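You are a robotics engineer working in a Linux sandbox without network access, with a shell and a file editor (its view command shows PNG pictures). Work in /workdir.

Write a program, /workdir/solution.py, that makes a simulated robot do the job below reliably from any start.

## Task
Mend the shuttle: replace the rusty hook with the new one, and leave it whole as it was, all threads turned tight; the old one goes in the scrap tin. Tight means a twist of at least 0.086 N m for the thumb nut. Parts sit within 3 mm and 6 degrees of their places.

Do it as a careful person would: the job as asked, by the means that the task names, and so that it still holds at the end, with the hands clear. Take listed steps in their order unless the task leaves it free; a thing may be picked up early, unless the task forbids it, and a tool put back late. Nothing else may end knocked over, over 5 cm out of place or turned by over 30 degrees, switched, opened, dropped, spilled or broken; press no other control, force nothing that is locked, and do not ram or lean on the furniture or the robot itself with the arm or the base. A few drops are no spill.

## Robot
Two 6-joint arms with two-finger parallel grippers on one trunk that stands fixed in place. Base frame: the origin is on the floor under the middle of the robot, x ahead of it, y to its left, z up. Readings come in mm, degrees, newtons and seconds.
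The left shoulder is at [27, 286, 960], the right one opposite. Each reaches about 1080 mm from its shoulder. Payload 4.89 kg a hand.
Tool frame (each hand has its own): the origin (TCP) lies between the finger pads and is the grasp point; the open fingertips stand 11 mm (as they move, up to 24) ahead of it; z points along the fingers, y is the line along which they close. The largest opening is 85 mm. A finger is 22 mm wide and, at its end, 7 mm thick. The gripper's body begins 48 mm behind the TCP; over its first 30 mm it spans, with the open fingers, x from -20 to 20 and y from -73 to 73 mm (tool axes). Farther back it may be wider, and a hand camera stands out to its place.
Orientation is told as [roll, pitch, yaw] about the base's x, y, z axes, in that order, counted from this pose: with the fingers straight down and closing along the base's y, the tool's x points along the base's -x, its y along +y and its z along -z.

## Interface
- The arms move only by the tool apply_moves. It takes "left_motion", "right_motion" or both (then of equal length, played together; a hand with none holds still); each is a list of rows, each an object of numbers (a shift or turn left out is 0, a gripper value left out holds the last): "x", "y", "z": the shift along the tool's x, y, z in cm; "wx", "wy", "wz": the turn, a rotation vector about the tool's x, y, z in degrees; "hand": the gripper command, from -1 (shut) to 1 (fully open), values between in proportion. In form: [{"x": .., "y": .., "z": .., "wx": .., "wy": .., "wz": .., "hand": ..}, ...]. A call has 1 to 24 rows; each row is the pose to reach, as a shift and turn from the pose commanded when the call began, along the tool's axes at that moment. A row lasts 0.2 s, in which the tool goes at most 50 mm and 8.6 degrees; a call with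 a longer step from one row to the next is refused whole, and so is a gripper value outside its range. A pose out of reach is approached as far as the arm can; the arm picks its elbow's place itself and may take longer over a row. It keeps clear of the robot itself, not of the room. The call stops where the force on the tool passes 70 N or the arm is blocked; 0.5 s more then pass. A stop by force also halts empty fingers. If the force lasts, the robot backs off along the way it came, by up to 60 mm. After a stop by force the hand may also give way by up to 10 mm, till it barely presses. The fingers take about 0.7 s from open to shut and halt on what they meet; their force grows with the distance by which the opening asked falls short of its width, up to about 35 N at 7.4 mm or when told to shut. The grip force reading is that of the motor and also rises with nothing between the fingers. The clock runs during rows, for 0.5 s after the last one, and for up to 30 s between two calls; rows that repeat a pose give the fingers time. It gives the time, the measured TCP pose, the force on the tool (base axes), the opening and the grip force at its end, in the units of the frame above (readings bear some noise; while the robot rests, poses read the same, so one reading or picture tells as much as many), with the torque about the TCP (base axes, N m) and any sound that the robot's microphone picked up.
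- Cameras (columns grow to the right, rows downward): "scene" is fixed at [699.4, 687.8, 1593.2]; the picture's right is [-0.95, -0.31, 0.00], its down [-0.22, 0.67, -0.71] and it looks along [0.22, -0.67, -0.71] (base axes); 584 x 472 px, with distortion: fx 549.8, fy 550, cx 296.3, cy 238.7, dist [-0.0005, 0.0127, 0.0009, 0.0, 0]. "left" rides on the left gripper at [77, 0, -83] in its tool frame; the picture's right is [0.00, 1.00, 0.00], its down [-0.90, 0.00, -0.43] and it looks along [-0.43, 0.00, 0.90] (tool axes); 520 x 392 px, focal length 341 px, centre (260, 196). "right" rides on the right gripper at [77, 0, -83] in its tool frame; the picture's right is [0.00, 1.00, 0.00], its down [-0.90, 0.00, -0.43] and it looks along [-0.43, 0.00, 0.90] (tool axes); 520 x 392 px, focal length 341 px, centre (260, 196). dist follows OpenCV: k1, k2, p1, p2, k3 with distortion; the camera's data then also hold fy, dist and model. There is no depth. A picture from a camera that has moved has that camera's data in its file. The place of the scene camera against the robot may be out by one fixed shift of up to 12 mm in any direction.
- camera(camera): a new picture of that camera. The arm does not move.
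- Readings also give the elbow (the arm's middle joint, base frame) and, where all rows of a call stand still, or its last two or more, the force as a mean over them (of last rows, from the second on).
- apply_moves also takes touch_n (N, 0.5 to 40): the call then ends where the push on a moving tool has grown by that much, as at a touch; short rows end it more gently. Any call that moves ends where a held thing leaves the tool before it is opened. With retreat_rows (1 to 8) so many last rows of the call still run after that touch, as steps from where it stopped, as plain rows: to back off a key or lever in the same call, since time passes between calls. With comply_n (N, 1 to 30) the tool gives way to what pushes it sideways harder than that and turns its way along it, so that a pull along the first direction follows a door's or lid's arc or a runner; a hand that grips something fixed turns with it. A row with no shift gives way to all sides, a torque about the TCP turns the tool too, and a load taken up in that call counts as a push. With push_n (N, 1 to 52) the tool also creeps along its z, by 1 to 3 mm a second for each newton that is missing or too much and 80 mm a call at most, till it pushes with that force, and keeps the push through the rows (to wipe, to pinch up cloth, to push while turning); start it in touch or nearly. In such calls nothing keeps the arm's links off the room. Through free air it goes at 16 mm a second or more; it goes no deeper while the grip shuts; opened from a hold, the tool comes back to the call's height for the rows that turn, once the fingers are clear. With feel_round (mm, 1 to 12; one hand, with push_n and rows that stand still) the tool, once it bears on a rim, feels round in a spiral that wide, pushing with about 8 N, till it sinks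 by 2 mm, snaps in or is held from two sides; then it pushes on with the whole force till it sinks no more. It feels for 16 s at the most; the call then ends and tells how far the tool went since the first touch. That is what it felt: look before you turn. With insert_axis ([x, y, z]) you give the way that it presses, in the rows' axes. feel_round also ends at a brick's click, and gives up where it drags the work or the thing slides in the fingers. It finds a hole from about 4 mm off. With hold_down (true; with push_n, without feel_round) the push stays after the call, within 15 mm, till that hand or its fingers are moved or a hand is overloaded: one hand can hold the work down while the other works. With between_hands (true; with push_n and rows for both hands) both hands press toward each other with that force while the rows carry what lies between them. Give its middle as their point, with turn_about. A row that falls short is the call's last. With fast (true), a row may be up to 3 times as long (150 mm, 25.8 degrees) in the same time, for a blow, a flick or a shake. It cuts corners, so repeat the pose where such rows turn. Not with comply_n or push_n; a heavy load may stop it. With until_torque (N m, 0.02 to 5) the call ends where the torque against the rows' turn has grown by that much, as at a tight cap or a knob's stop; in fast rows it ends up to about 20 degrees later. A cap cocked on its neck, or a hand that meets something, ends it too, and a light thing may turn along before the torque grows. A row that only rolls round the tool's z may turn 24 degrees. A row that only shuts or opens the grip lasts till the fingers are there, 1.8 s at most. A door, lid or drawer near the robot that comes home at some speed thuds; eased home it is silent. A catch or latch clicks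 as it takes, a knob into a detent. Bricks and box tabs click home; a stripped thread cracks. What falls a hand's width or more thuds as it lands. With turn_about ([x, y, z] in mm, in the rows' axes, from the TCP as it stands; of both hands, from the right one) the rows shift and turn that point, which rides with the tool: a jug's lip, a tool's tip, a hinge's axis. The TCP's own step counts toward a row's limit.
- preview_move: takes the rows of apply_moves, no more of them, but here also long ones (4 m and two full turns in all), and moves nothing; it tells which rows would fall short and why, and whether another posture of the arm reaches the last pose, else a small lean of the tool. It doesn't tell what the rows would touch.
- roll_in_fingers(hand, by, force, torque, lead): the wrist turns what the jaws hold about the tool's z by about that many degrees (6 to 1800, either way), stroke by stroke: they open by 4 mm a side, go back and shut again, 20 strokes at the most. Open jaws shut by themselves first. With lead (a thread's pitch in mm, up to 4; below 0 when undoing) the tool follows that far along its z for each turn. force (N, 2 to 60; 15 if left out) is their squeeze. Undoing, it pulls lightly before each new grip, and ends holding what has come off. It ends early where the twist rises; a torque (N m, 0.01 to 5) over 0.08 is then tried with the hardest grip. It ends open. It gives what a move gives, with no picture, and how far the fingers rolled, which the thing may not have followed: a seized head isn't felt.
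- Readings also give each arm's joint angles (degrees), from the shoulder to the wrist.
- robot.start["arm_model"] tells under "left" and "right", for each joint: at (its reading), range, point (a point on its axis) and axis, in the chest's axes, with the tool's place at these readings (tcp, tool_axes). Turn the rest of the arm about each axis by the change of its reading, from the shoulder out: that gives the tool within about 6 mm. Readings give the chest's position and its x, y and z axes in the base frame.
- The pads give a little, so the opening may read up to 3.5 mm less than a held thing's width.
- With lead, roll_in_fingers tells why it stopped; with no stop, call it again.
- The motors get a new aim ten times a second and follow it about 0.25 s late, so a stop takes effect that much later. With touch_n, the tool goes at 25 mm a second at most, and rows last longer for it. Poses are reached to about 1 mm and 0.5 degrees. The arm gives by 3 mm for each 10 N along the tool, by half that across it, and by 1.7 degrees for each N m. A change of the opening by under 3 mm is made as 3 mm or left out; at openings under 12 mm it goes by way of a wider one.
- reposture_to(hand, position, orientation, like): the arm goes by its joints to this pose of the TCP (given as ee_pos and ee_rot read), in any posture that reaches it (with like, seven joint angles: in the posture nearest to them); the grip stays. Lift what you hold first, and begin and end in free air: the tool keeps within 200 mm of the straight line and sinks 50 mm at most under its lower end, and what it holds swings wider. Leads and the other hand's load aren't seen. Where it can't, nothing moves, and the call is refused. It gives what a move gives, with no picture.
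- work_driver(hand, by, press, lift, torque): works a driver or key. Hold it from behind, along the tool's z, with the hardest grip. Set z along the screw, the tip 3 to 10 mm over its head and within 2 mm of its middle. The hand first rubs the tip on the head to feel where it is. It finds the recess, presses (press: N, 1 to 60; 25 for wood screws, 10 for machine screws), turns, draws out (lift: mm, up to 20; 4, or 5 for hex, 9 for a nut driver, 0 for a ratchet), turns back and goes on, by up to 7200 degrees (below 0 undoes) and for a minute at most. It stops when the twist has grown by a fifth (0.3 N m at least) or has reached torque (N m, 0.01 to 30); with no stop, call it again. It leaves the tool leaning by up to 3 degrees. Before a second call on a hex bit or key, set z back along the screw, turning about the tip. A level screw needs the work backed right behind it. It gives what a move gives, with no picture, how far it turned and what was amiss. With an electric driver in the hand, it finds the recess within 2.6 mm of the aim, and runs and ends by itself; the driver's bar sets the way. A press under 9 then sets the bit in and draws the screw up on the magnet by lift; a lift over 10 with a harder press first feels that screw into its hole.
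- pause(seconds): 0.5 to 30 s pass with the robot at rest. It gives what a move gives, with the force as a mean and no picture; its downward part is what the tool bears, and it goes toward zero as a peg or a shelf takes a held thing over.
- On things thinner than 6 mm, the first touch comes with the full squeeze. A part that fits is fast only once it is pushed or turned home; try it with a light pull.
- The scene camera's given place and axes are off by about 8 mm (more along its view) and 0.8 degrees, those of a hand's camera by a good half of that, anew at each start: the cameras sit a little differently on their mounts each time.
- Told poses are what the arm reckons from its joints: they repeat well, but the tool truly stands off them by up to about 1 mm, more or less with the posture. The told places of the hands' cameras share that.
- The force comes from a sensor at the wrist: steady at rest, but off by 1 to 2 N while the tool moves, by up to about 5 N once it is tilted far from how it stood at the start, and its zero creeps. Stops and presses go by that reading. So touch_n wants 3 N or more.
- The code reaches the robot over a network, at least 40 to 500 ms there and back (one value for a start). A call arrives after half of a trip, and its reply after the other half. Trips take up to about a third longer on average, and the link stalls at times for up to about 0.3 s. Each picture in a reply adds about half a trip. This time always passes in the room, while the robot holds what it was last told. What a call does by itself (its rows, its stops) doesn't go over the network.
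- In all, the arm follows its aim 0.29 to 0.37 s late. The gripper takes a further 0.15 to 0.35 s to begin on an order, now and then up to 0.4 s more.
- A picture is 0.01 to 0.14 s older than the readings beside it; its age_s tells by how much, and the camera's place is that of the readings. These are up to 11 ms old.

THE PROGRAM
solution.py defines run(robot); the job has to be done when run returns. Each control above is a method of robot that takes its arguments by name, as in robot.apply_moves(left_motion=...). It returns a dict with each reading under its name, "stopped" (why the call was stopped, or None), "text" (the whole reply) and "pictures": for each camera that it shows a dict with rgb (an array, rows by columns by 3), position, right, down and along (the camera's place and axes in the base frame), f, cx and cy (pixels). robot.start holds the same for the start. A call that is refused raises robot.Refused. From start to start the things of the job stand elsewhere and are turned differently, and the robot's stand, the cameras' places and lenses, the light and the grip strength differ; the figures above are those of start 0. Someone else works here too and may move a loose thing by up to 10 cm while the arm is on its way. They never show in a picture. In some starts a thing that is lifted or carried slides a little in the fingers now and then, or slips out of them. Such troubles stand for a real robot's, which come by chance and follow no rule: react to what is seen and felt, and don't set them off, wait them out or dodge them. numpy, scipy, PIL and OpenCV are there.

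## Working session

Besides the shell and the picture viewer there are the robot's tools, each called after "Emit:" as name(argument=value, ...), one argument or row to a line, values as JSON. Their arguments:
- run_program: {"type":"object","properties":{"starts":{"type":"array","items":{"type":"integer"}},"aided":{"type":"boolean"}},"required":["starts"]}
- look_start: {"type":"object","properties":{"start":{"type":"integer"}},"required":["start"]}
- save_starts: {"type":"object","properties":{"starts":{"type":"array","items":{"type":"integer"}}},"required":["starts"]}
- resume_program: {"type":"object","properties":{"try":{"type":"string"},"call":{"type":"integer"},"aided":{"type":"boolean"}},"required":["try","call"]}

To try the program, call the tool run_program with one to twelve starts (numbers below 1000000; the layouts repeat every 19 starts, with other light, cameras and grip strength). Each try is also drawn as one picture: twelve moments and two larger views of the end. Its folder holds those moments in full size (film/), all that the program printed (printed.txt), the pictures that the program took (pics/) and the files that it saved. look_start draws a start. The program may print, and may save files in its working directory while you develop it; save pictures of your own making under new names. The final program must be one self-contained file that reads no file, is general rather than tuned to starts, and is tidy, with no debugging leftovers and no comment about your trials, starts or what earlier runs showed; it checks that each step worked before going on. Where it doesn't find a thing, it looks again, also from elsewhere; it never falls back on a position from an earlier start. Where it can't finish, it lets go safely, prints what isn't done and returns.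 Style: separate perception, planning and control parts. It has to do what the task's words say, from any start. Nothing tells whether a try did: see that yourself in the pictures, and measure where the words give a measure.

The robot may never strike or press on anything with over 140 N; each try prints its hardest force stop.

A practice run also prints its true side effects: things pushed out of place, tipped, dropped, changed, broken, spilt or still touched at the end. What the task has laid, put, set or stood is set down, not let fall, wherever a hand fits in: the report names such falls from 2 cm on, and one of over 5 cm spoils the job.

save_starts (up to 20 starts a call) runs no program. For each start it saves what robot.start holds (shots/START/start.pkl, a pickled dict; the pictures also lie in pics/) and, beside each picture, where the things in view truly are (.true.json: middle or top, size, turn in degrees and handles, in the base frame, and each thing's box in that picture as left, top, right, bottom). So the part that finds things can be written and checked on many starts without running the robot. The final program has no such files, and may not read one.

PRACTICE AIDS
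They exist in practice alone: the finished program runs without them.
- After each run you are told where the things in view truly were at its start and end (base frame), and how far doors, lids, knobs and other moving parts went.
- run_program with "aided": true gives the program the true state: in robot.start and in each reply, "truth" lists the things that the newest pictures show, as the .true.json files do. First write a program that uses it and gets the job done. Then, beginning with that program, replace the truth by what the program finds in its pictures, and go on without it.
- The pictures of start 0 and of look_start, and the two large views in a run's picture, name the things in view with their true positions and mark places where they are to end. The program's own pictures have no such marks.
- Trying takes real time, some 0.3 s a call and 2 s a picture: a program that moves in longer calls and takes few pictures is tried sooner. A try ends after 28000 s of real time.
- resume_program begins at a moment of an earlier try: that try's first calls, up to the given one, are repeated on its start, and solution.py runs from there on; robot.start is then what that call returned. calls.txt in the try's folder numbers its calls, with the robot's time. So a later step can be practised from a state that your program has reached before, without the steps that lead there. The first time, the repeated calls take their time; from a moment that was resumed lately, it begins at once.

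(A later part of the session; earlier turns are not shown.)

```bash
cd /workdir; cat src/d_bench.py src/e_planning.py
```

```text
FAINT = 0.36            # the score from which a sighting is taken for want of a better one,
SEEN = 0.42             # from which a thing counts as seen where it is expected,
CLEAR = 0.52            # from which it is looked for nowhere else,
SURE = 0.62             # from which no better fit is sought,
PLAIN = 0.72            # and from which it is believed against what is known of its neighbours
TABLE_GUESS = 740.0     # a bench's usual height, where the search for the true one begins
FIXED = 0.01            # the spread of what a fit may not change


@dataclass(eq=False)
class Part:
    """A loose thing and what is known of it."""

    name: str
    kind: Kind
    seat: Pose = None       # its place in the machine's frame
    proud: float = 0.0      # how far over its seat it rests till it is fastened
    fastening: str = None   # "thread" or "snap"
    berth: float = 0.0      # its place along the row in which the parts are laid out
    pose: Pose = None       # in the base frame; None while it is held or lost
    last: Pose = None       # where it was last known to be
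    seated: bool = False
    tries: list = field(default_factory=list)   # tool poses from which it was tried to move it


class Bench:
    """What the pictures have shown of the table and the things on it."""

    def __init__(self):
        self.machine = Pose()
        self.worker = None      # the arm that works on the shuttle
        self.tall = []          # prisms round tall things
        self.unfit = []         # places where a part couldn't be set down
        self.cover = Part("cover", cover_kind(), Pose((0, 0, 110)), 1, "snap", -210)
        self.case = Part("bobbin case", case_kind(), Pose((0, 0, 116.5)), 2, "snap", 170)
        self.bobbin = Part("bobbin", bobbin_kind(), Pose((0, 0, 115)), berth=125)
        self.nuts = [Part(f"{name} thumb nut", nut_kind(), Pose((0, y, 113)), 5, "thread", berth)
                     for name, y, berth in (("inner", -38, 85), ("outer", 38, 45))]
        self.ring = Part("race ring", ring_kind(), Pose((0, 0, 103)), berth=-90)
        self.old_hook = Part("rusty hook", hook_kind("rust"), Pose((0, 0, 101.5)), berth=-5)
        self.new_hook = Part("new hook", hook_kind("steel"), Pose((0, 0, 101.5)), berth=-5)
        self.tin = Part("scrap tin", tin_kind())
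        self.keepers = [self.cover, self.case, self.bobbin, *self.nuts, self.ring]
        self.parts = [*self.keepers, self.old_hook, self.new_hook, self.tin]

    @property
    def level(self):
        return self.machine.p[2]

    def things(self, without=None):
        """(shape, pose) of everything whose place is known."""
        loose = [(part.kind.shape, part.pose) for part in self.parts if part.pose and part is not without]
        return [(MACHINE, self.machine), (RACE, self.machine), *loose]

    def terrain(self, without=None, below=np.inf):
        """The terrain of all things but one; what overhangs the height below is left out."""
        solids = [pose(solid.corners) for shape, pose in self.things(without) for solid in shape.solids]
        return Terrain(self.level, [envelope(solid) for solid in solids if solid[:, 2].min() < below] + self.tall)

    def shuttle(self):
        """The race with the parts that sit in it, in the machine's frame."""
        back = self.machine.inverse()
        return Group([(RACE, Pose())] + [(part.kind.shape, back * part.pose) for part in self.parts if part.seated])

    def move_machine(self, pose):
        for part in self.parts:
            if part.seated:
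                part.pose = part.last = pose * self.machine.inverse() * part.pose
        self.machine = pose

    def place(self, part, pose):
        """Note where a part is.  A drum on its side is taken to have its y axis up."""
        if pose and part.kind.drum and 45 < pose.tilt < 135:
            pose = pose * Pose(R=turn(z=np.degrees(np.arctan2(-pose.R[2, 0], pose.R[2, 1]))))
        part.pose, part.last, part.seated = pose, pose or part.last, False
        if pose and part.seat:
            off = (self.machine * part.seat).inverse() * pose
            part.seated = bool(np.hypot(*off.p[:2]) < 3 and -2 < off.p[2] < part.proud + 2.5 and off.tilt < 6)

    def forget_ousted(self, part):
        """Forget the places of the loose parts that were thought to lie where this one is."""
        for other in self.parts:
            if other.pose and not other.seated and other not in (part, self.tin):
                x, y, z = other.pose.p - part.pose.p
                if np.hypot(x, y) < 0.4 * (part.kind.width + other.kind.width) and abs(z) < 4:
                    self.place(other, None)


def find_machine(view):
    """The machine's rough pose from a picture taken high over the table, or None."""
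    middle, spread = view.on_level(view.centre[None], TABLE_GUESS)[0], (10, 10, 5, FIXED, FIXED, 3)
    shifts, by_colour, sightings = grid(span(400, 8), span(450, 8), (0,)), [], []
    for yaw in np.arange(-88, 272, 8):
        pose = Pose(middle, turn(z=yaw))
        fit = sample(view.like("blue"), view.project_shifted(pose(MACHINE.spots["blue"][:, 0]), shifts)).sum(1)
        by_colour.append((fit.max(), pose.shifted(shifts[np.argmax(fit)])))
    for half in (by_colour[:23], by_colour[23:]):       # its blue plate looks the same either way round
        best = [pose for _, pose in sorted(half, key=lambda entry: -entry[0])[:3]]
        pose = best_fit(view, MACHINE, [pose.turned(yaw) for pose in best for yaw in span(4, 1)], [], 40, spread).pose
        sight = pose((0, -100, 110)) - view.camera.p
        heights = [pose.shifted(sight * z / sight[2]) for z in span(40, 8)]
        sightings.append(best_fit(view, MACHINE, heights, [], 12, spread))
    sighting = max(sightings, key=lambda s: s.evidence)
    return sighting.pose if sighting.score > 0.3 else None


def track_machine(views, bench, height_spread=FIXED):
    """The machine's pose from close pictures of the shuttle, or None."""
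    shuttle, spread = bench.shuttle(), (4, 4, height_spread, FIXED, FIXED, 2)
    loose = [(part.kind.shape, part.pose) for part in bench.parts if part.pose and not part.seated]
    for reach, twist in ((9, 2), (30, 8)):
        guesses = [bench.machine.turned(yaw) for yaw in span(twist, 1)]
        pose = best_fit(views[0], shuttle, guesses, [(MACHINE, bench.machine), *loose], reach, spread).pose
        others = [(MACHINE, pose), *loose]
        pose = refine([(view, shuttle, others) for view in views], pose, spread)
        if rate(views, shuttle, pose, others).edges > 0.35:
            return pose
    return None


def find_tall_things(views, bench):
    """Prisms round the placards, which hide the table's wood from every side."""
    xs, ys = np.arange(300, 1400, 4), np.arange(-700, 800, 4)
    cells = grid(xs, ys, (bench.level,))
    wood, paper = np.zeros((2, len(cells)))
    for view in views:
        shown = view.shows(cells, [(MACHINE, bench.machine)])
        for seen, material in ((wood, "wood"), (paper, "paper")):
            seen[shown] = np.maximum(seen[shown], sample(view.like(material), view.project(cells[shown])))
    mask = ((paper > 0.5) & (wood < 0.5)).reshape(len(xs), len(ys)).astype(np.uint8)
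    mask = cv2.morphologyEx(mask, cv2.MORPH_CLOSE, np.ones((3, 3)))
    mask = cv2.morphologyEx(mask, cv2.MORPH_OPEN, np.ones((5, 5)))
    count, labels = cv2.connectedComponents(mask)
    blobs = [cells[labels.ravel() == label] for label in range(1, count)]
    return [envelope(blob + 270 * UP) for blob in blobs if len(blob) > 250]


def shows_yaw(kind, pose):
    return bool(kind.symmetry) or 10 < pose.tilt < 170


def level_spread(kind, pose):
    return 4, 4, FIXED, FIXED, FIXED, 6 if shows_yaw(kind, pose) else FIXED


def sight_in_seat(views, bench, part):
    """How well the pictures show the part in its seat, fastened or not."""
    shape, others, turning = part.kind.shape, bench.things(part), part.kind.symmetry
    seat = Pose(bench.machine(part.seat.p), turn(z=part.last.yaw))
    shifts = grid(span(0.6, 0.3), span(0.6, 0.3), np.arange(0, part.proud + 0.1, 0.5))
    guesses = [seat.turned(yaw) for yaw in span(turning / 2, 3)]
    rough = max((rate(views, shape, pose, others, shifts, soft=True) for pose in guesses), key=lambda s: s.score)
    spread = (0.1, 0.1, 0.1, FIXED, FIXED, 3 if turning else FIXED)
    sighting = rate(views, shape, refine([(view, shape, others) for view in views], rough.pose, spread), others)
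    return replace(sighting, shown=2 * sighting.shown)      # a seat hides much of what sits in it


def confirm(view, bench, part, reach=8.0):
    """The part's exact pose if it is about where it was thought to be, else None."""
    if part.seated:
        sighting = sight_in_seat([view], bench, part)
    else:
        kind, pose = part.kind, part.pose
        guesses = [pose.turned(yaw) for yaw in sorted(span(12 * shows_yaw(kind, pose), 3), key=abs)]
        sighting = best_fit(view, kind.shape, guesses, bench.things(part), reach, level_spread(kind, pose))
    return sighting.pose if sighting.score > SEEN else None


def resting_poses(kind, place, yaw):
    """For each face on which a part can lie at that place, its poses at all yaws round that one."""
    for R in {face.R.tobytes(): face.R for face in kind.faces}.values():
        pose = Pose(place + UP * kind.under(R), R)
        widest = kind.symmetry / 2 if abs(R[2, 2]) > 0.5 else 90 if kind.reversible else 180
        turns = span(widest, 15 if kind.drum else 6)
        yield [pose.turned(yaw + more) for more in sorted(turns, key=abs)]


def support_under(view, pixel, kind, terrain):
    """The place on which a part stands if its middle shows at that pixel."""
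    heights = np.arange(terrain.level + 135, terrain.level - 1, -1.0)
    middles = np.vstack([view.on_level(pixel[None], z + kind.height / 2) for z in heights])
    ground = terrain.height(middles)
    first = np.argmax(ground >= heights - 1)
    return np.r_[middles[first, :2], ground[first]]


def can_rest(terrain, kind, pose):
    """Whether a part could lie like that: neither sunk into something nor afloat."""
    body = np.vstack([kind.shape.corners, 0.5 * kind.shape.corners])
    return terrain.overlap(pose(body), -3.0) < 5.5 and terrain.overlap(pose(kind.points), 3.0) > -4


def marked_places(view, bench, part):
    """Places at which one picture hints at a part: by its colours or, on the pale free arm, by strange edges."""
    kind, terrain, deck = part.kind, bench.terrain(part), bench.machine(DECK.corners)
    colours = [view.like(material) for material in kind.shape.spots]
    hints = [(terrain, colour, 6 // len(colours)) for colour in colours]
    if part.seat and view.shows(deck, []).any():
        raised, over_deck = Terrain(deck[:, 2].min(), terrain.prisms), view.silhouette(deck)
        hints += [(raised, colour * over_deck, 1) for colour in colours]
        hints.append((raised, view.strange_edges(bench.things(part)) * over_deck, 2))
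    for ground, mark, count in hints:
        size = kind.width / view.mm_per_pixel(view.on_level(view.centre[None], ground.level)[0])
        yield from (support_under(view, pixel, kind, ground) for pixel in view.patches(mark, size, count))


def leads(view, bench, part):
    """Where one picture may show a part: its best level fits at the places that hint at it, best first."""
    kind, others, sightings = part.kind, bench.things(part), []
    for place in marked_places(view, bench, part):
        for guesses in resting_poses(kind, place, part.last.yaw):
            spread = level_spread(kind, guesses[0])
            sightings.append(best_fit(view, kind.shape, guesses, others, 0.3 * kind.width + 6, spread))
    taken = [other.pose.p for other in bench.parts if other.pose and other not in (part, bench.tin)]
    sightings = [s for s in sightings if s.score > 0.1 and all(np.linalg.norm(s.pose.p - p) > 7 for p in taken)]
    return sorted(sightings, key=lambda s: -s.score)


def tilted_fits(views, shape, pose, others, reach):
    """The best rough sightings among all tilts of a pose and shifts within reach."""
    tilts = grid(span(60, 15), span(60, 15), (0,))
    turns = Rotation.from_rotvec(tilts[np.linalg.norm(tilts, axis=1) < 62], degrees=True).as_matrix()
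    shifts = grid(*[span(reach, reach / 5)] * 3)
    sightings = [rate(views, shape, Pose(pose.p, R @ pose.R), others, shifts, soft=True) for R in turns]
    return sorted(sightings, key=lambda s: -s.score)[:3]


def locate(views, found, bench, part):
    """The best sighting of a part, however it lies, in close pictures from different sides.
    Found holds each picture's leads: they give a line of sight, and the others the distance."""
    kind, shape, others, terrain = part.kind, part.kind.shape, bench.things(part), bench.terrain(part)
    sights, bare = [(view, shape, others) for view in views], Terrain(bench.level, [])

    def polished(sightings, free):
        for rough in sightings:
            spread = (3, 3, 3, 8, 8, 8 if kind.symmetry else FIXED) if free else level_spread(kind, rough.pose)
            pose = refine(sights, rough.pose, spread, rough.pose.R if free else np.eye(3), (6, 4, 2.5, 1.5, 1.5))
            sighting = rate(views, shape, pose, others)
            if can_rest(terrain, kind, pose) or (sighting.score > PLAIN and can_rest(bare, kind, pose)):
                yield sighting

    starts = [rate(views, shape, lead.pose, others, span(40, 0.7)[:, None] * unit(lead.pose.p - view.camera.p), True)
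              for view, sightings in zip(views, found) for lead in sightings[:5]]
    starts = distinct(sorted(starts, key=lambda s: -s.score))
    askew = list(polished(starts[:6], True))
    level = list(polished([lead for sightings in found for lead in sightings[:4]], False))
    seated = [sight_in_seat(views, bench, part)] if part.seat else []
    if max((s.score for s in askew + level + seated), default=0) < SURE:
        for start in starts[:4]:
            askew += polished(tilted_fits(views, shape, start.pose, others, 0.2 * kind.width + 3), True)
    favoured = [(odds * s.score, s) for odds, some in ((1.2, seated), (1.1, level), (1.0, askew)) for s in some]
    return max(favoured, key=lambda entry: entry[0], default=(0, None))[1]


def distinct(sightings):
    """The sightings without those that repeat an earlier one."""
    kept = []
    for sighting in sightings:
        if all(sighting.pose.gap(s.pose)[0] > 6 or sighting.pose.R[:, 2] @ s.pose.R[:, 2] < 0.9 for s in kept):
            kept.append(sighting)
    return kept


def measure_hold(view, bench, part, hold):
    """Where a part sits between the fingers, in the tool frame; None if it isn't seen.

    One picture can't tell how far along its line of sight a small part is, so a
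    small offset is taken to lie across that line and a large one to be a slide down."""
    shape, others, tool = part.kind.shape, bench.things(part), view.tool
    across = unit(np.cross(hold.p - CAMERA_MOUNT.p, (0, -1, 0)))
    slides = np.arange(2, part.kind.faces[0].depth, 0.5)
< truncated lines 272-367 >
...ble), tool)


def between(side, start, goal, mm, degrees):
    """Poses on the straight way to the goal, in steps of at most that size."""
    first, last = posture(side, start).angles, posture(side, goal).angles
    count = int(np.ceil(max(np.linalg.norm(goal.p - start.p) / mm, np.abs(last - first).sum() / degrees, 1)))
    return [Pose(start.p + share * (goal.p - start.p), turn(*first + share * (last - first)) @ DOWN)
            for share in np.arange(1, count + 1) / count]


@functools.lru_cache
def hand_points(opening):
    """Points on the hand, in the tool frame."""
    fingers = [solid.surface(step) for solid, step in zip(finger_shape(opening).solids, (5, 8, 12) * 2)]
    return np.vstack(fingers + [solid.surface(16) for solid in HAND_BODY])


def blocked_by(terrain, tool, width, opening, margin):
    """How far the hand has to rise to open and shut on a part without meeting anything."""
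    return max(terrain.overlap(tool(hand_points(opening)), margin),
               terrain.overlap(tool(hand_points(width)), 1.0)) + 0.7


# ---- grasps -----------------------------------------------------------------
@dataclass
class Grasp:
    part: Part
    side: str
    tool: Pose      # where the part is taken
    hold: Pose      # the part in the tool frame
    width: float
    opening: float
    target: object = None   # where it can be brought from there: in_row, in_tin or in_seat

    @property
    def points(self):
        """Points on the hand and its load, in the tool frame."""
        return np.vstack([hand_points(self.width), self.hold(self.part.kind.points)])


def edge_down(point, lean, width):
    """The pose of a leaning tool whose fingertips' lowest edge lies at the point."""
    slope = np.radians(lean)
    tip = stance(point + 11 * np.array([-np.sign(lean) * np.cos(slope), 0, abs(np.sin(slope))]), 0, lean)
    return tip * Pose((0, 0, -fingertip(width)))


def tool_on(kind, face, yaw, lean, offset):
    """The tool's pose in a part's frame that sets the pads' lower ends round its side."""
    slope, half = np.radians(abs(lean)) + 1e-6, face.depth / 2
    behind = (min(half / np.tan(slope), 22 / np.cos(slope) - half * np.tan(slope)) - half * np.tan(slope)) / 2
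    lowest = np.array([offset + behind * np.sign(lean), 0, kind.under(face.R) - face.depth])
    return Pose(R=face.R.T @ turn(z=yaw)) * edge_down(lowest, lean, face.width)


def grasp_options(bench, part, side_now):
    """(cost, grasp) for all ways to set the fingers round a part, whatever stands beside it."""
    kind = part.kind
    sides, styles = ([bench.worker], [(0, 0)]) if part.seated else (SIDES, GRIP_STYLES)
    for pose, face in itertools.product(kind.alike(part.pose), kind.faces):
        if Pose(R=pose.R @ face.R.T).tilt > 50:
            continue
        for yaw, (lean, offset), more in itertools.product(face.flats, styles, face.offsets):
            tool = pose * tool_on(kind, face, yaw, lean, offset + more)
            hold, slant = tool.inverse() * pose, 180 - tool.tilt
            attitude = slant < STEEPEST and next(attitudes(kind, hold, face.width), None)
            if not attitude:
                continue
            astray = abs(wrap(tool.yaw - bench.machine.yaw - WORK_YAW + 5))
            cost = max(slant, abs(lean)) / 3 + abs(offset + more) + astray / 20 + attitude.cost
            cost += 12 * sum(np.less(tool.gap(other), (8, 12)).all() for other in part.tries)
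            for side, gap in itertools.product(sides, (13, 7)):
                yield (cost + 3 * (side != bench.worker) + 2 * (side != side_now) + 6 * (gap < 10),
                       Grasp(part, side, tool, hold, face.width, face.width + gap))


def plan_grasp(bench, part, target, side_now):
    """The best way to take a part so that it can be brought to the target or,
    failing that, into the row; None if there is none."""
    terrain, best, least = bench.terrain(part), None, np.inf
    if part.pose.p[2] < bench.level + 20 and terrain.overlap(part.pose(part.kind.points), -2.0) > 70:
        return None     # it lies partly under the free arm
    for cost, grasp in sorted(grasp_options(bench, part, side_now), key=lambda option: option[0]):
        if cost >= least:
            break
        if not accessible(terrain, grasp.side, grasp.tool):
            continue
        rise = max(blocked_by(terrain, grasp.tool, grasp.width, grasp.opening, 2.5), 0)
        if rise > 0.55 * part.kind.faces[0].depth:
            continue
        tool = grasp.tool.shifted(UP * rise)
        grasp = replace(grasp, tool=tool, hold=tool.inverse() * grasp.tool * grasp.hold)
        cost += 3 * rise + 8 * (blocked_by(terrain, tool, grasp.width, grasp.opening, 8.0) > 0.5)
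        for detour, goal in ((0, target), (30, in_row)):
            landing = cost + detour < least and goal(bench, grasp)
            if (landing and cost + detour + landing.cost < least and plan_carry(bench, grasp, tool, landing.tool)
                    and plan_travel(bench, grasp.side, REST[grasp.side], tool)):
                best, least = replace(grasp, target=goal), cost + detour + landing.cost
    return best


def plan_twist(bench, part, yaw):
    """The tool's poses before and after it turns a seated part back by the yaw that it has against the machine."""
    face, seat = part.kind.faces[0], bench.machine * part.seat
    straight = posture(bench.worker, stance(seat.p, 0)).heading - bench.machine.yaw
    flat = min(face.flats, key=lambda flat: abs(wrap(flat + yaw / 2 - straight)))
    return [seat * tool_on(part.kind, face, flat + more, 0, 0) for more in (yaw, 0)]


def plan_drag(bench, part):
    """(side, start, end) for shut fingers that drag a part by its top into the open, or None."""
    terrain, points = bench.terrain(part), part.pose(part.kind.points)
    top, points = np.r_[part.pose.p[:2], points[:, 2].max()], points + UP
    ground = bench.terrain(part, below=top[2])

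    def worth(shift):
        room = max((room for room in range(0, 70, 10) if terrain.overlap(points + shift, room) < 2), default=0)
        return room - 0.2 * np.linalg.norm(shift)

    shifts = [shift for length in (20, 40, 70, 100) for shift in around(length, 16)
              if bench.machine.inverse()(top + shift)[0] > ROW - 30 and worth(shift) > worth(0 * shift)
              and all(ground.overlap(points + share * shift, -2.0) < 6 for share in np.linspace(0.1, 1, 10))]
    if points[:, 2].min() > bench.level + 10:
        return None
    for shift, lean, yaw, side in itertools.product(sorted(shifts, key=worth, reverse=True)[:8], LEANS[:11],
                                                    (90, 0, -90, 180, 45, 135, -45, -135), SIDES):
        start = Pose(top, turn(z=bench.machine.yaw + yaw)) * edge_down(np.zeros(3), lean, 0)
        path = [start.shifted(share * shift) for share in np.linspace(0, 1, 5)]
        if (all(accessible(terrain, side, tool) for tool in (start, path[-1]))
                and all(terrain.overlap(tool(hand_points(0)), 3.0) < -2 for tool in path)):
            return side, start, path[-1]
    return None


# ---- landings ---------------------------------------------------------------
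@dataclass
class Landing:
    tool: Pose      # where the part is let go
    pose: Pose      # how it lies then
    cost: float = 0.0

    def moved(self, pose):
        return Landing(pose * self.tool, pose * self.pose, self.cost)


def attitudes(kind, hold, width):
    """The ways to leave a held part on a level place at the origin, best first.  It may be let go
    a little tipped, to settle by itself.  One that can't be stood upright is laid on its side."""
    hand = hand_points(width)
    for rank, face in enumerate(kind.faces):
        for tip in sorted(span(face.basin, 10), key=abs):
            for held in kind.alike(hold):
                R = face.R @ held.R.T @ turn(y=tip)
                if R[2, 2] > -np.cos(np.radians(STEEPEST)):
                    continue
                under = kind.under(R @ held.R)
                drop = max(0.5 - under - ((hand - held.p) @ R[2]).min(), 0)
                if drop < 5:
                    tool = Pose(UP * (under + drop) - R @ held.p, R)
                    yield Landing(tool, Pose(UP * kind.under(face.R), face.R), 100 * rank + abs(tip) / 2 + 3 * drop)


def first_landing(bench, grasp, places, room):
    """The landing at the first of the places that will do, or None."""
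    kind, terrain, machine = grasp.part.kind, bench.terrain(grasp.part), bench.machine
    for attitude in attitudes(kind, grasp.hold, grasp.width):
        squared = kind.symmetry or attitude.pose.tilt > 1
        start = machine.yaw if squared else machine.yaw - attitude.tool.yaw
        turned = [attitude.moved(Pose(R=turn(z=start + yaw))) for yaw in span(180, 15)[1:]]
        turned.sort(key=lambda landing: abs(wrap(landing.tool.yaw - machine.yaw - WORK_YAW)))
        square = [landing for landing in turned if abs(wrap(landing.pose.yaw - machine.yaw, 180)) < 1]
        for landings in (square, turned) if squared else (turned,):
            for place, landing in itertools.product(places, landings):
                landing = landing.moved(Pose(place))
                if (accessible(terrain, grasp.side, landing.tool)
                        and terrain.overlap(landing.pose(kind.points), room) < 0.5
                        and blocked_by(terrain, landing.tool, grasp.width, grasp.width + 13, 6.0) < 3):
                    return landing
    return None


def in_row(bench, grasp):
    """The landing at a free place beside the machine, near the part's own berth."""
    places = grid((ROW, ROW - 35), np.arange(-340, 200, 10), (0,))
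    places = places[np.argsort(np.abs(places - (ROW, grasp.part.berth, 0)) @ (6, 1, 0))]
    places = [place for place in bench.machine(places) if all(np.linalg.norm(place - p) > 45 for p in bench.unfit)]
    return first_landing(bench, grasp, places, 14.0)


def in_tin(bench, grasp):
    places = grid(span(10, 10), span(20, 10), (TIN_FLOOR - bench.tin.kind.height / 2,))
    places = places[np.argsort(np.hypot(places[:, 0], places[:, 1]))]
    return first_landing(bench, grasp, bench.tin.pose(places), 5.0)


def in_seat(bench, grasp):
    """The landing that rests a held part on its seat, if the hold allows it."""
    part = grasp.part
    pose = (bench.machine * part.seat).shifted(UP * part.proud)
    astray = wrap((pose * grasp.hold.inverse()).yaw - bench.machine.yaw - WORK_YAW)
    least = wrap(astray + 5, part.kind.symmetry or 45) - 5
    pose = pose.turned(least - astray)
    tool = pose * grasp.hold.inverse()
    square = tool.tilt > 176 and abs(least) < 40 and abs(grasp.hold.p[0]) < 3
    reached = grasp.side == bench.worker and posture(grasp.side, tool).feasible
    half_turned = part.kind.symmetry and abs(least - astray) > 90
    return Landing(tool, pose, 45 if half_turned else 0) if square and reached else None


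# ---- routes -----------------------------------------------------------------
def ways(bench, side, start, goal):
    """Ways from start to goal, as tool poses at the table's height: the straight one, and those
    by way of the row or the free arm's end.  These do their turning away from both ends."""
    back = bench.machine.inverse()
    gates = [(ROW, np.clip(back(pose.p)[1], -330, BEYOND), 0) for pose in (start, goal)]
    gates = bench.machine([*gates, (ROW, BEYOND, 0), (0, BEYOND, 0)])
    start, goal = (pose.shifted(UP * (bench.level - pose.p[2])) for pose in (start, goal))
    firsts, seconds = ([within_reach(side, Pose(gate, end.R)) for gate in gates] for end in (start, goal))
    yield [start, goal]
    for first, second in itertools.product(firsts, seconds):
        yield [start] + [b for a, b in ((start, first), (first, second)) if np.greater(a.gap(b), (15, 25)).any()
                         and np.greater(b.gap(goal), (15, 25)).any()] + [goal]


def route_along(terrain, side, way, points, clearance, floor):
    """Tool poses along a way that carry the points over everything, and no
    lower over the table than the floor; None if the arm can't reach them."""
    route = []
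    for a, b in zip(way, way[1:]):
        poses = [a, *between(side, a, b, 14, 8)]
        swept = np.vstack([pose(points) for pose in poses])
        height = max(terrain.overlap(swept, 9.0) + clearance, terrain.level + floor - swept[:, 2].min(),
                     wrist_overlap(terrain, [posture(side, pose) for pose in poses]))
        if height > OVERHEAD + 60 or not all(posture(side, pose.shifted(UP * height)).feasible for pose in poses[1:]):
            return None
        route += [a.shifted(UP * height), b.shifted(UP * height)]
    return route


def plan_travel(bench, side, start, goal):
    """The route of an empty hand, open or shut, which keeps high over the table, or None."""
    terrain, points = bench.terrain(), np.vstack([hand_points(0), hand_points(85)])
    by_length = sorted(ways(bench, side, start, goal), key=len)
    return next(filter(None, (route_along(terrain, side, way, points, 20, 145) for way in by_length)), None)


def plan_carry(bench, grasp, start, goal):
    """The route of a loaded hand, or None.  It keeps low, and away from
    the machine's gaps, out of which nothing can be picked."""
    terrain, back = bench.terrain(grasp.part), bench.machine.inverse()
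    clearance = max(10, 0.8 * grasp.part.kind.faces[0].depth)

    def cost(poses):
        path = np.vstack([np.linspace(a.p, b.p, 1 + int(np.hypot(*(a.p - b.p)[:2]) / 3))
                          for a, b in zip(poses, poses[1:])])
        ground = terrain.height(path)
        over = ((back(path)[:, :2] > (-75, -325)) & (back(path)[:, :2] < (215, 62))).all(1)
        fall = np.clip(path[:, 2] - ground - 70, 0, None)
        return 6 * len(poses) + (1 + 3 * over + 20 * (over & (ground < bench.level + 50)) + fall / 15).sum()

    best, least = None, np.inf
    for way in sorted(ways(bench, grasp.side, start, goal), key=cost):
        route = cost(way) < 0.9 * least and route_along(terrain, grasp.side, way, grasp.points, clearance, 28)
        if route and cost(route) < least:
            best, least = route, cost(route)
    return best


def viewpoints(bench, side_now, point, distance):
    """(side, tool pose) from which a hand's camera sees a point from several sides."""
    terrain, things = bench.terrain(), Group(bench.things())
    for yaw in (90, 0, -90, 45, 135, -45):
        for side, lean in itertools.product(sorted(SIDES, key=lambda s: s != side_now), (0, -15, -30, -45)):
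            tool = stance(point, bench.machine.yaw + yaw, lean) * Pose((0, 0, -distance))
            tool = tool.shifted(UP * max(terrain.overlap(tool(hand_points(85)), 12.0) + 15, 0))
            if (tool.p[2] < point[2] + distance + 110 and accessible(terrain, side, tool)
                    and not things.hides(point + around(5, 4, 3), tool(CAMERA_MOUNT.p)).all()
                    and plan_travel(bench, side, REST[side], tool)):
                yield side, tool
                break
```

```bash
cd /workdir; sed -n 1,330p src/f_control.py
```

```text
# =============================================================================
# Control
# =============================================================================
BRISK, STEADY, GENTLE, FEELING = 200.0, 100.0, 25.0, 10.0   # speeds in mm a second
TIGHT = 0.086               # N m
RUN_DOWN = 1400.0           # the least turn that brings a nut down its stud
LOOKOUTS = [("left", stance((620, 250, 1080), 0)), ("left", stance((700, 150, 1080), 0, -15)),
            ("right", stance((600, -120, 1080), 0)), ("right", stance((640, -300, 1080), 0)),
            ("right", stance((700, 0, 1080), 0, -15)), ("left", stance((560, 400, 1080), 0))]


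class Mishap(Exception):
    """A step went wrong, but can be tried again."""


class Failure(Exception):
    """The job can't be finished."""


class Link:
    """The robot, its last readings and what it has heard."""

    def __init__(self, robot):
        self.robot, self.reply, self.heard = robot, robot.start, ""

    def call(self, control, **arguments):
        """Use a control; gives why it stopped early, or an empty text."""
        self.reply = getattr(self.robot, control)(**arguments)
        self.heard += "".join(line for line in self.reply["text"].splitlines() if line.startswith("heard"))
        return self.reply["stopped"] or ""


class Arm:
    """One arm with its gripper and camera."""

    def __init__(self, link, side):
        self.link, self.side, self.mount = link, side, CAMERA_MOUNT

    def reading(self, name):
        return self.link.reply[f"{self.side}_{name}"]

    @property
    def tool(self):
        return Pose(self.reading("ee_pos"), turn(*self.reading("ee_rot")) @ DOWN)

    @property
    def width(self):
        return self.reading("width")

    def play(self, rows, **options):
        return self.link.call("apply_moves", **{f"{self.side}_motion": rows}, **options)

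    def move(self, goal, speed, **options):
        """Go straight to a tool pose; gives why the arm stopped early, if it did."""
        while True:
            back, rows = self.tool.inverse(), []
            poses = between(self.side, self.tool, goal, 0.2 * speed, np.clip(0.05 * speed, 2, 8))
            for pose in poses[:22]:
                step = back * pose
                values = np.r_[step.p / 10, Rotation.from_matrix(step.R).as_rotvec(degrees=True)]
                rows.append(dict(zip(("x", "y", "z", "wx", "wy", "wz"), values.tolist())))
            stopped = self.play(rows + rows[-1:], **options)
            if stopped or np.greater(self.tool.gap(pose), (8, 5)).any():
                return stopped or "it fell short"
            if len(poses) <= 22:
                return ""

    def rise(self, height, speed=STEADY / 2, **options):
        """Go straight up; tells whether that worked.  After a push the
        arm's aim lies deeper than the tool, so it may take more than one go."""
        goal = self.tool.shifted(UP * height)
        for _ in range(3):
            if self.tool.p[2] > goal.p[2] - 1 or self.move(goal, speed, **options).startswith("stopped"):
                break
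        return self.tool.p[2] > goal.p[2] - 3

    def grip(self, opening):
        self.play([{"hand": min(opening / 42.5 - 1, 1.0)}])

    def push(self, force, rows=10, **options):
        return self.play([{}] * rows, push_n=force, **options)

    def roll(self, **options):
        """Roll what the fingers hold till that stops by itself; gives why it did, and how far it went."""
        stopped, angle = "", 0.0
        for _ in range(6):
            stopped = self.link.call("roll_in_fingers", hand=self.side, force=20, **options)
            angle += sum(map(float, re.findall(r"fingers rolled: (-?[\d.]+)", self.link.reply["text"])))
            if stopped:
                break
        return stopped, angle

    def picture(self):
        return self.link.robot.camera(camera=self.side)["pictures"][self.side]

    def look(self):
        return View(self.picture(), self.tool, self.width, self.mount)

    def calibrate(self):
        pictures = []
        for opening in (20, 50, 85):
            self.grip(opening)
            pictures.append((self.picture(), self.width))
        self.mount = calibrate_mount(pictures)


class Handler:
    """Finds parts and moves them about, with one arm at a time."""

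    def __init__(self, robot):
        self.link, self.bench = Link(robot), Bench()
        self.arms = {side: Arm(self.link, side) for side in SIDES}
        self.arm = self.arms["right"]
        self.held = None                    # the grasp of the part in the fingers
        self.shuttle_touched = False        # since it was last looked at

    # ---- the empty hand -----------------------------------------------------
    def travel(self, side, goal, opening):
        """Bring an empty hand over everything to a pose, feeling its way down."""
        if side != self.arm.side:
            self.travel(self.arm.side, REST[self.arm.side], 85)
            self.arm = self.arms[side]
        arm = self.arm
        offset = arm.tool.p - goal.p
        if np.hypot(*offset[:2]) > 12 or arm.tool.gap(goal)[1] > 25:
            for stop in [goal] if plan_travel(self.bench, side, arm.tool, goal) else [REST[side], goal]:
                self.cross_over(stop)
        elif offset[2] < 0:
            arm.rise(-offset[2])
        if abs(arm.width - opening) > 2.5:
            arm.grip(opening)
        if np.greater(arm.tool.gap(goal), 1.5).any() and arm.move(goal, GENTLE, touch_n=6):
            arm.rise(10)
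            raise Mishap("the hand met something on its way down")

    def cross_over(self, goal):
        arm = self.arm
        route = plan_travel(self.bench, arm.side, arm.tool, goal)
        if not route:
            raise Mishap("the hand has no way to go")
        arm.rise(route[0].p[2] - arm.tool.p[2], STEADY)
        for pose in route[1:]:
            pose = pose.shifted(UP * max(goal.p[2] - pose.p[2], 0))
            if np.greater(arm.tool.gap(pose), 1.5).any() and arm.move(pose, BRISK).startswith("stopped"):
                raise Mishap("the hand met something on its way")

    def look_from(self, side, tool, opening=85):
        self.travel(side, tool, opening)
        return self.arm.look()

    # ---- looking ------------------------------------------------------------
    def survey(self):
        """Find the machine, the tall things, the tin and the new hook."""
        bench, views = self.bench, []
        for arm in self.arms.values():
            arm.calibrate()
        for part in (*bench.keepers, bench.old_hook):
            bench.place(part, part.seat)
        pose = None
        for side, tool in LOOKOUTS:
            if side != self.arm.side:
                self.arm.move(REST[self.arm.side], BRISK)
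                self.arm = self.arms[side]
            self.arm.move(tool, BRISK)
            views.append(self.arm.look())
            pose = find_machine(views[-1]) if len(views) >= 3 else None
            if pose:
                break
        if not pose:
            raise Failure("the sewing machine isn't to be seen")
        bench.move_machine(pose)
        bench.worker = min(SIDES, key=lambda side: posture(side, self.over_shuttle()).stretch + 60 * SIDES[side])
        bench.tall = find_tall_things(views, bench)
        self.look_at_shuttle(height_spread=5)
        for part in (bench.tin, bench.new_hook):
            part.last = bench.machine.shifted(bench.machine.R @ (0, 200, 0))
            sightings = [lead for view in views for lead in leads(view, bench, part) if lead.score > SEEN]
            sighting = max(sightings, key=lambda s: s.evidence, default=None)
            if sighting:
                bench.place(part, sighting.pose)
            else:
                self.search(part)

    def over_shuttle(self, yaw=WORK_YAW):
        return stance(self.bench.machine((0, 0, 162)), self.bench.machine.yaw + yaw)

    def look_at_shuttle(self, yaws=(WORK_YAW,), height_spread=FIXED):
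        """Measure where the machine stands, for it slides when pushed; gives the pictures."""
        bench = self.bench
        known = bench.machine
        for lookout in (None, *LOOKOUTS[2:5]):
            guess = find_machine(self.look_from(*lookout)) if lookout else known
            if not guess:
                continue
            bench.move_machine(guess.shifted(UP * (bench.level - guess.p[2])))
            views = [self.look_from(bench.worker, self.over_shuttle(yaw), 70) for yaw in yaws]
            pose = track_machine(views, bench, height_spread)
            bench.move_machine(pose or known)
            if pose:
                self.shuttle_touched = False
                return views
        raise Failure("the shuttle isn't to be seen")

    def inspect(self, part, place):
        """Look at a place from nearby, from two or three sides; gives the best sighting of the part, if any."""
        views, found, sighting = [], [], None
        for viewpoint in itertools.islice(viewpoints(self.bench, self.arm.side, place, 80), 3):
            views.append(self.look_from(*viewpoint))
            found.append(leads(views[-1], self.bench, part))
            sighting = locate(views, found, self.bench, part) if len(views) > 1 else None
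            if sighting and sighting.score > SURE:
                break
        return sighting

    def likely_places(self, part):
        """What seems to be a part when looked for from some way off, and the place where it was last."""
        bench, tried = self.bench, []
        last = np.r_[part.last.p[:2], bench.terrain().height(part.last.p[None], 12.0) + part.kind.height / 2]
        for viewpoint in itertools.chain(itertools.islice(viewpoints(bench, self.arm.side, last, 170), 3), LOOKOUTS):
            found = leads(self.look_from(*viewpoint), bench, part)[:2]
            places = [(lead.score, lead.pose.p) for lead in found if lead.score > 0.25] + [(CLEAR, last)]
            for _, place in sorted(places, key=lambda entry: -entry[0]):
                if all(np.linalg.norm(place - other) > 25 for other in tried):
                    tried.append(place)
                    yield place

    def search(self, part):
        """Find a part, wherever and however it lies."""
        self.bench.place(part, None)
        sightings = []
        for place in self.likely_places(part):
            sightings += filter(None, [self.inspect(part, place)])
            if sightings and sightings[-1].score > CLEAR:
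                break
        best = max(sightings, key=lambda s: s.score, default=None)
        if not best or best.score < FAINT:
            raise Failure(f"the {part.name} isn't to be seen")
        self.bench.place(part, best.pose)
        self.bench.forget_ousted(part)

    # ---- taking -------------------------------------------------------------
    def approach(self, part, target):
        """Come over a part, as it lies now, ready to take it; gives the grasp."""
        bench = self.bench
        for _ in range(6):
            searched = []
            while lost := [thing for thing in bench.parts if not thing.pose and thing not in searched]:
                self.search(lost[0])
                searched.append(lost[0])
            if self.shuttle_touched and (target is in_seat or not part.seated):
                self.look_at_shuttle()
            grasp, planned = plan_grasp(bench, part, target, self.arm.side), part.pose
            if not grasp:
                self.drag_clear(part)
                continue
            part.tries.append(grasp.tool)
            view = self.look_from(grasp.side, grasp.tool.shifted(UP * HOVER), grasp.opening)
            if part.seated:
                machine = track_machine([view], bench)
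                if machine:
                    bench.move_machine(machine)
                else:
                    view, = self.look_at_shuttle()
            bench.place(part, confirm(view, bench, part) or (part.pose if part in searched else None))
            if part.pose and np.less(part.pose.gap(planned), (4, 13)).all():
                grasp.tool = part.pose * planned.inverse() * grasp.tool
                self.travel(grasp.side, grasp.tool.shifted(UP * HOVER), grasp.opening)
                return grasp
            part.tries.pop()
        raise Mishap("it doesn't stay where it was seen")

    def drag_clear(self, part):
        """Drag a part that is hemmed in over the table, with shut fingers on its top."""
        drag = plan_drag(self.bench, part)
        if not drag:
            raise Failure(f"no hand can get at the {part.name}")
        side, start, end = drag
        self.travel(side, start.shifted(UP * 12), 0)
        self.arm.move(start.shifted(-8 * UP), FEELING, touch_n=3)
        self.arm.move(self.arm.tool.shifted(end.p - start.p - UP), GENTLE, touch_n=15)
        self.arm.rise(HOVER)
        self.bench.place(part, part.pose.shifted(end.p - start.p))
        self.bench.place(part, None)

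    def take(self, grasp):
        arm, part = self.arm, grasp.part
        self.shuttle_touched |= part.seated
        arm.move(grasp.tool, 0.8 * GENTLE, touch_n=5)
        if arm.tool.gap(grasp.tool)[0] > 3:
            self.bench.place(part, None)
            raise Mishap("the fingers met something")
        place = (arm.tool.inverse() * grasp.tool)(grasp.hold.p)
        if part.seated and part.fastening == "thread":
            if "come off" not in arm.roll(by=-1800, lead=-0.8)[0]:
                raise Mishap("it hasn't come off its thread")
        else:
            arm.grip(0)
        self.held = replace(grasp, hold=Pose(place * (1, 0, 1), grasp.hold.R))
        self.bench.place(part, None)
        self.check_grip()
        if arm.tool.gap(grasp.tool)[1] > 10:       # the wrist is wound up from unscrewing
            self.lift(arm.tool.p[2] + 14)
            arm.move(Pose(arm.tool.p, grasp.tool.R), BRISK)
            self.check_grip()

    def check_grip(self):
        self.held.part.last = self.arm.tool * self.held.hold
        if not -2.5 < self.arm.width - self.held.width < 3.5:
            self.held = None
            self.link.call("pause", seconds=1.5)
            raise Mishap("it isn't between the fingers")

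    # ---- the loaded hand ----------------------------------------------------
    def aim(self, target):
        landing = target(self.bench, self.held)
        if not landing:
            raise Mishap("it can't be put down from this hold")
        return landing

    def carry(self, target):
        """Bring the load over its landing, and see how it sits in the fingers by then."""
        arm, held = self.arm, self.held
        route = plan_carry(self.bench, held, arm.tool, self.aim(target).tool)
        if not route:
            raise Mishap("it can't be brought there")
        self.lift(route[0].p[2])
        for pose in route[1:]:
            if np.greater(arm.tool.gap(pose), 1.5).any():
                stopped = arm.move(pose, STEADY)
                self.check_grip()
```

```bash
cd /workdir; sed -n 331,800p src/f_control.py
```

```text
                if stopped:
                    raise Mishap("the hand met something on its way")
        view = arm.look()
        hold = measure_hold(view, self.bench, held.part, held.hold)
        held.hold = hold or held.hold
        return view, hold is not None

    def lift(self, z):
        """Draw the load straight up; if it catches, give way to the side."""
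        arm, pull = self.arm, 40 if self.held.part.fastening == "snap" else 15
        for options in ({"touch_n": pull}, {"touch_n": 30, "comply_n": 3}):
            risen = arm.rise(z - arm.tool.p[2], 0.8 * GENTLE, **options)
            self.check_grip()
            if risen:
                return
        raise Mishap("it is stuck")

    def let_go(self, pose):
        self.arm.grip(self.held.width + 12)
        self.bench.place(self.held.part, pose)
        self.held = None

    def set_down(self, target):
        """Stand the load in the row or in the tin."""
        arm, bench, part = self.arm, self.bench, self.held.part
        view, _ = self.carry(target)
        if target is in_tin:
            bench.place(bench.tin, confirm(view, bench, bench.tin, reach=20))
            if not bench.tin.pose:
                raise Mishap("the tin isn't where it was")
        landing = self.aim(target)
        if np.hypot(*(landing.tool.p - arm.tool.p)[:2]) > 4 or arm.tool.gap(landing.tool)[1] > 8:
            self.carry(target)
            landing = self.aim(target)
        z = landing.tool.p[2]
        touched = arm.move(landing.tool.shifted(-6 * UP), FEELING, touch_n=4)
        self.check_grip()
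        if arm.tool.p[2] > z + 3:
            arm.push(8, insert_axis=(-arm.tool.R[2]).tolist())
        if not touched or arm.tool.p[2] > z + 6:
            bench.unfit.append(landing.pose.p)
            raise Mishap("the place isn't free")
        self.let_go(landing.pose)
        arm.rise(HOVER)
        bench.place(part, confirm(arm.look(), bench, part, reach=12))
        if not part.pose:
            raise Mishap("it doesn't stand where it was put")

    def transfer(self, part, target, put):
        """Take a part and put it in its next place, mending whatever goes wrong on the way.
        Where no one hold serves for both, the part is stood in the row and taken anew."""
        part.tries.clear()
        for _ in range(12):
            try:
                if self.held:
                    self.set_down(in_row)
                    if target is in_row:
                        return
                self.take(self.approach(part, target))
                if self.held.target is target:
                    return put(target)
            except Mishap as mishap:
                print(f"{part.name}: {mishap}")
                if not self.held and self.arm.width > 5:
                    self.arm.grip(self.arm.width + 8)
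        raise Failure(f"the {part.name} couldn't be put in its place")


class Mender(Handler):
    """Takes the shuttle apart and builds it up again."""

    def fit(self, target):
        """Put the load in its seat and fasten it."""
        arm, bench, part = self.arm, self.bench, self.held.part
        for _ in range(2):
            if not self.carry(target)[1]:
                raise Mishap("it sits askew in the fingers")
            landing = self.aim(target)
            entry = bench.terrain().overlap(landing.pose(part.kind.points), 2.0)
            arm.move(landing.tool.shifted(UP * (entry + 2.5)), GENTLE, touch_n=5)
            self.check_grip()
            self.shuttle_touched, self.link.heard = True, ""
            if self.sink(landing.tool):
                break
        else:
            raise Mishap("it doesn't go into its seat")
        resting = landing.pose
        if part.fastening == "thread":
            self.screw_on()
        else:
            self.let_go(resting)
        if part.fastening == "snap":
            self.press_home(part)
        bench.place(part, resting.shifted(-UP * part.proud))
        view, = self.look_at_shuttle()
        bench.place(part, confirm(view, bench, part))
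        if not part.seated:
            raise Mishap("it isn't in its seat")

    def sink(self, tool):
        """Push the load down to that tool pose, feeling round for the way in if it stands on a rim."""
        arm, part = self.arm, self.held.part
        snug = 1.2 if part.fastening == "thread" else 2.2

        def settle():
            for _ in range(5):
                before = arm.tool.p[2]
                arm.push(5, rows=14, comply_n=2)
                self.check_grip()
                if before - arm.tool.p[2] < 1 or arm.tool.p[2] < tool.p[2] + 0.7:
                    break
            return arm.tool.p[2] - tool.p[2]

        gap = settle()
        if gap > snug:
            held = "held from two sides" in arm.push(8, rows=2, feel_round=3)
            self.check_grip()
            gap = settle() if held else np.inf
        if gap < -3.5 and part.fastening == "thread":
            part.kind = nut_kind(reversible=False)
            self.held.hold = self.held.hold * Pose(R=INVERTED)
            raise Mishap("it slides past its thread, so it is upside down")
        return -3.5 < gap < 3.2

    def screw_on(self):
        """Run the held nut down its stud and turn it tight."""
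        self.held, rolled = None, 0.0
        for _ in range(3):
            stopped, angle = self.arm.roll(by=1800, lead=0.8, torque=0.12)
            rolled += angle
            if "twist" not in stopped:
                break
            if self.turn_tight() > 1.6 * TIGHT and rolled > RUN_DOWN:
                return
        raise Mishap("it doesn't turn tight")

    def turn_tight(self):
        """Turn the nut between the open fingers with the hardest grip; gives the greatest twist."""
        arm = self.arm
        opening = arm.width
        arm.move(stance(arm.tool.p, self.bench.machine.yaw + WORK_YAW), BRISK)
        arm.grip(0)
        zero, greatest = arm.reading("wrist_torque")[2], 0.0
        for _ in range(22):
            arm.play([{"wz": 4.0}])
            greatest = max(greatest, arm.reading("wrist_torque")[2] - zero)
            if greatest > 2 * TIGHT:
                break
        arm.grip(opening + 2)
        return greatest

    def press_home(self, part):
        """Press on a part's top with shut fingers till it is heard to snap in."""
        arm = self.arm
        top = stance(part.pose.p + UP * (part.kind.height / 2 + fingertip(0)), self.bench.machine.yaw + WORK_YAW)
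        arm.move(top.shifted(12 * UP), STEADY / 2)
        arm.grip(0)
        arm.move(top.shifted(-5 * UP), FEELING, touch_n=4)
        for force in (14, 21, 28, 34, 40):
            if "snap" not in self.link.heard:
                arm.push(force, rows=8)
        arm.grip(12)
        arm.rise(12)
        if "snap" not in self.link.heard:
            raise Mishap("it doesn't snap in")

    def align_beak(self):
        """Turn the new hook in its seat till its beak lies where it belongs."""
        bench, hook = self.bench, self.bench.new_hook
        for _ in range(5):
            yaw = beak_yaw(self.look_at_shuttle((-WORK_YAW, 0, WORK_YAW)), bench, hook)
            if abs(yaw) <= 2:
                return
            start, end = plan_twist(bench, hook, yaw)
            with contextlib.suppress(Mishap):
                self.travel(bench.worker, start.shifted(UP * HOVER), round(hook.kind.width) + 12)
                self.travel(bench.worker, start, round(hook.kind.width) + 12)
                self.arm.grip(0)
                self.arm.move(Pose(self.arm.tool.p, end.R), STEADY, until_torque=0.5)
                self.arm.grip(hook.kind.width + 12)
        print("The new hook's beak may be out of line.")

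    def steps(self):
        """The job, as (what is to be done, the call that does it)."""
        bench = self.bench

        def move(part, target, put):
            return functools.partial(self.transfer, part, target, put)

        yield "look over the table", self.survey
        for part in bench.keepers:
            yield f"take off the {part.name}", move(part, in_row, self.set_down)
            if part is bench.cover:
                yield "measure the open shuttle", lambda: self.look_at_shuttle((0, WORK_YAW), height_spread=2)
        yield "put the rusty hook in the tin", move(bench.old_hook, in_tin, self.set_down)
        yield "look at the new hook", lambda: self.search(bench.new_hook)
        for part in (bench.new_hook, *reversed(bench.keepers)):
            yield f"fit the {part.name}", move(part, in_seat, self.fit)
            if part is bench.new_hook:
                yield "line up the hook's beak", self.align_beak

    def stand_clear(self):
        """Set down whatever is still held, and take the hand away."""
        for _ in range(3):
            with contextlib.suppress(Mishap):
                if self.held:
                    self.set_down(in_row)
        if self.held:
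            self.arm.move(self.arm.tool.shifted(-200 * UP), FEELING, touch_n=4)
            self.let_go(None)
        with contextlib.suppress(Mishap):
            self.travel(self.arm.side, REST[self.arm.side], 85)


def run(robot):
    mender = Mender(robot)
    steps = list(mender.steps())
    try:
        while steps:
            steps[0][1]()
            steps.pop(0)
        print("The shuttle is mended, and the rusty hook is in the tin.")
    except (Mishap, Failure, robot.Refused) as trouble:
        print(f"Stopped: {trouble}. Not done: {', '.join(name for name, _ in steps)}.")
    mender.stand_clear()
```

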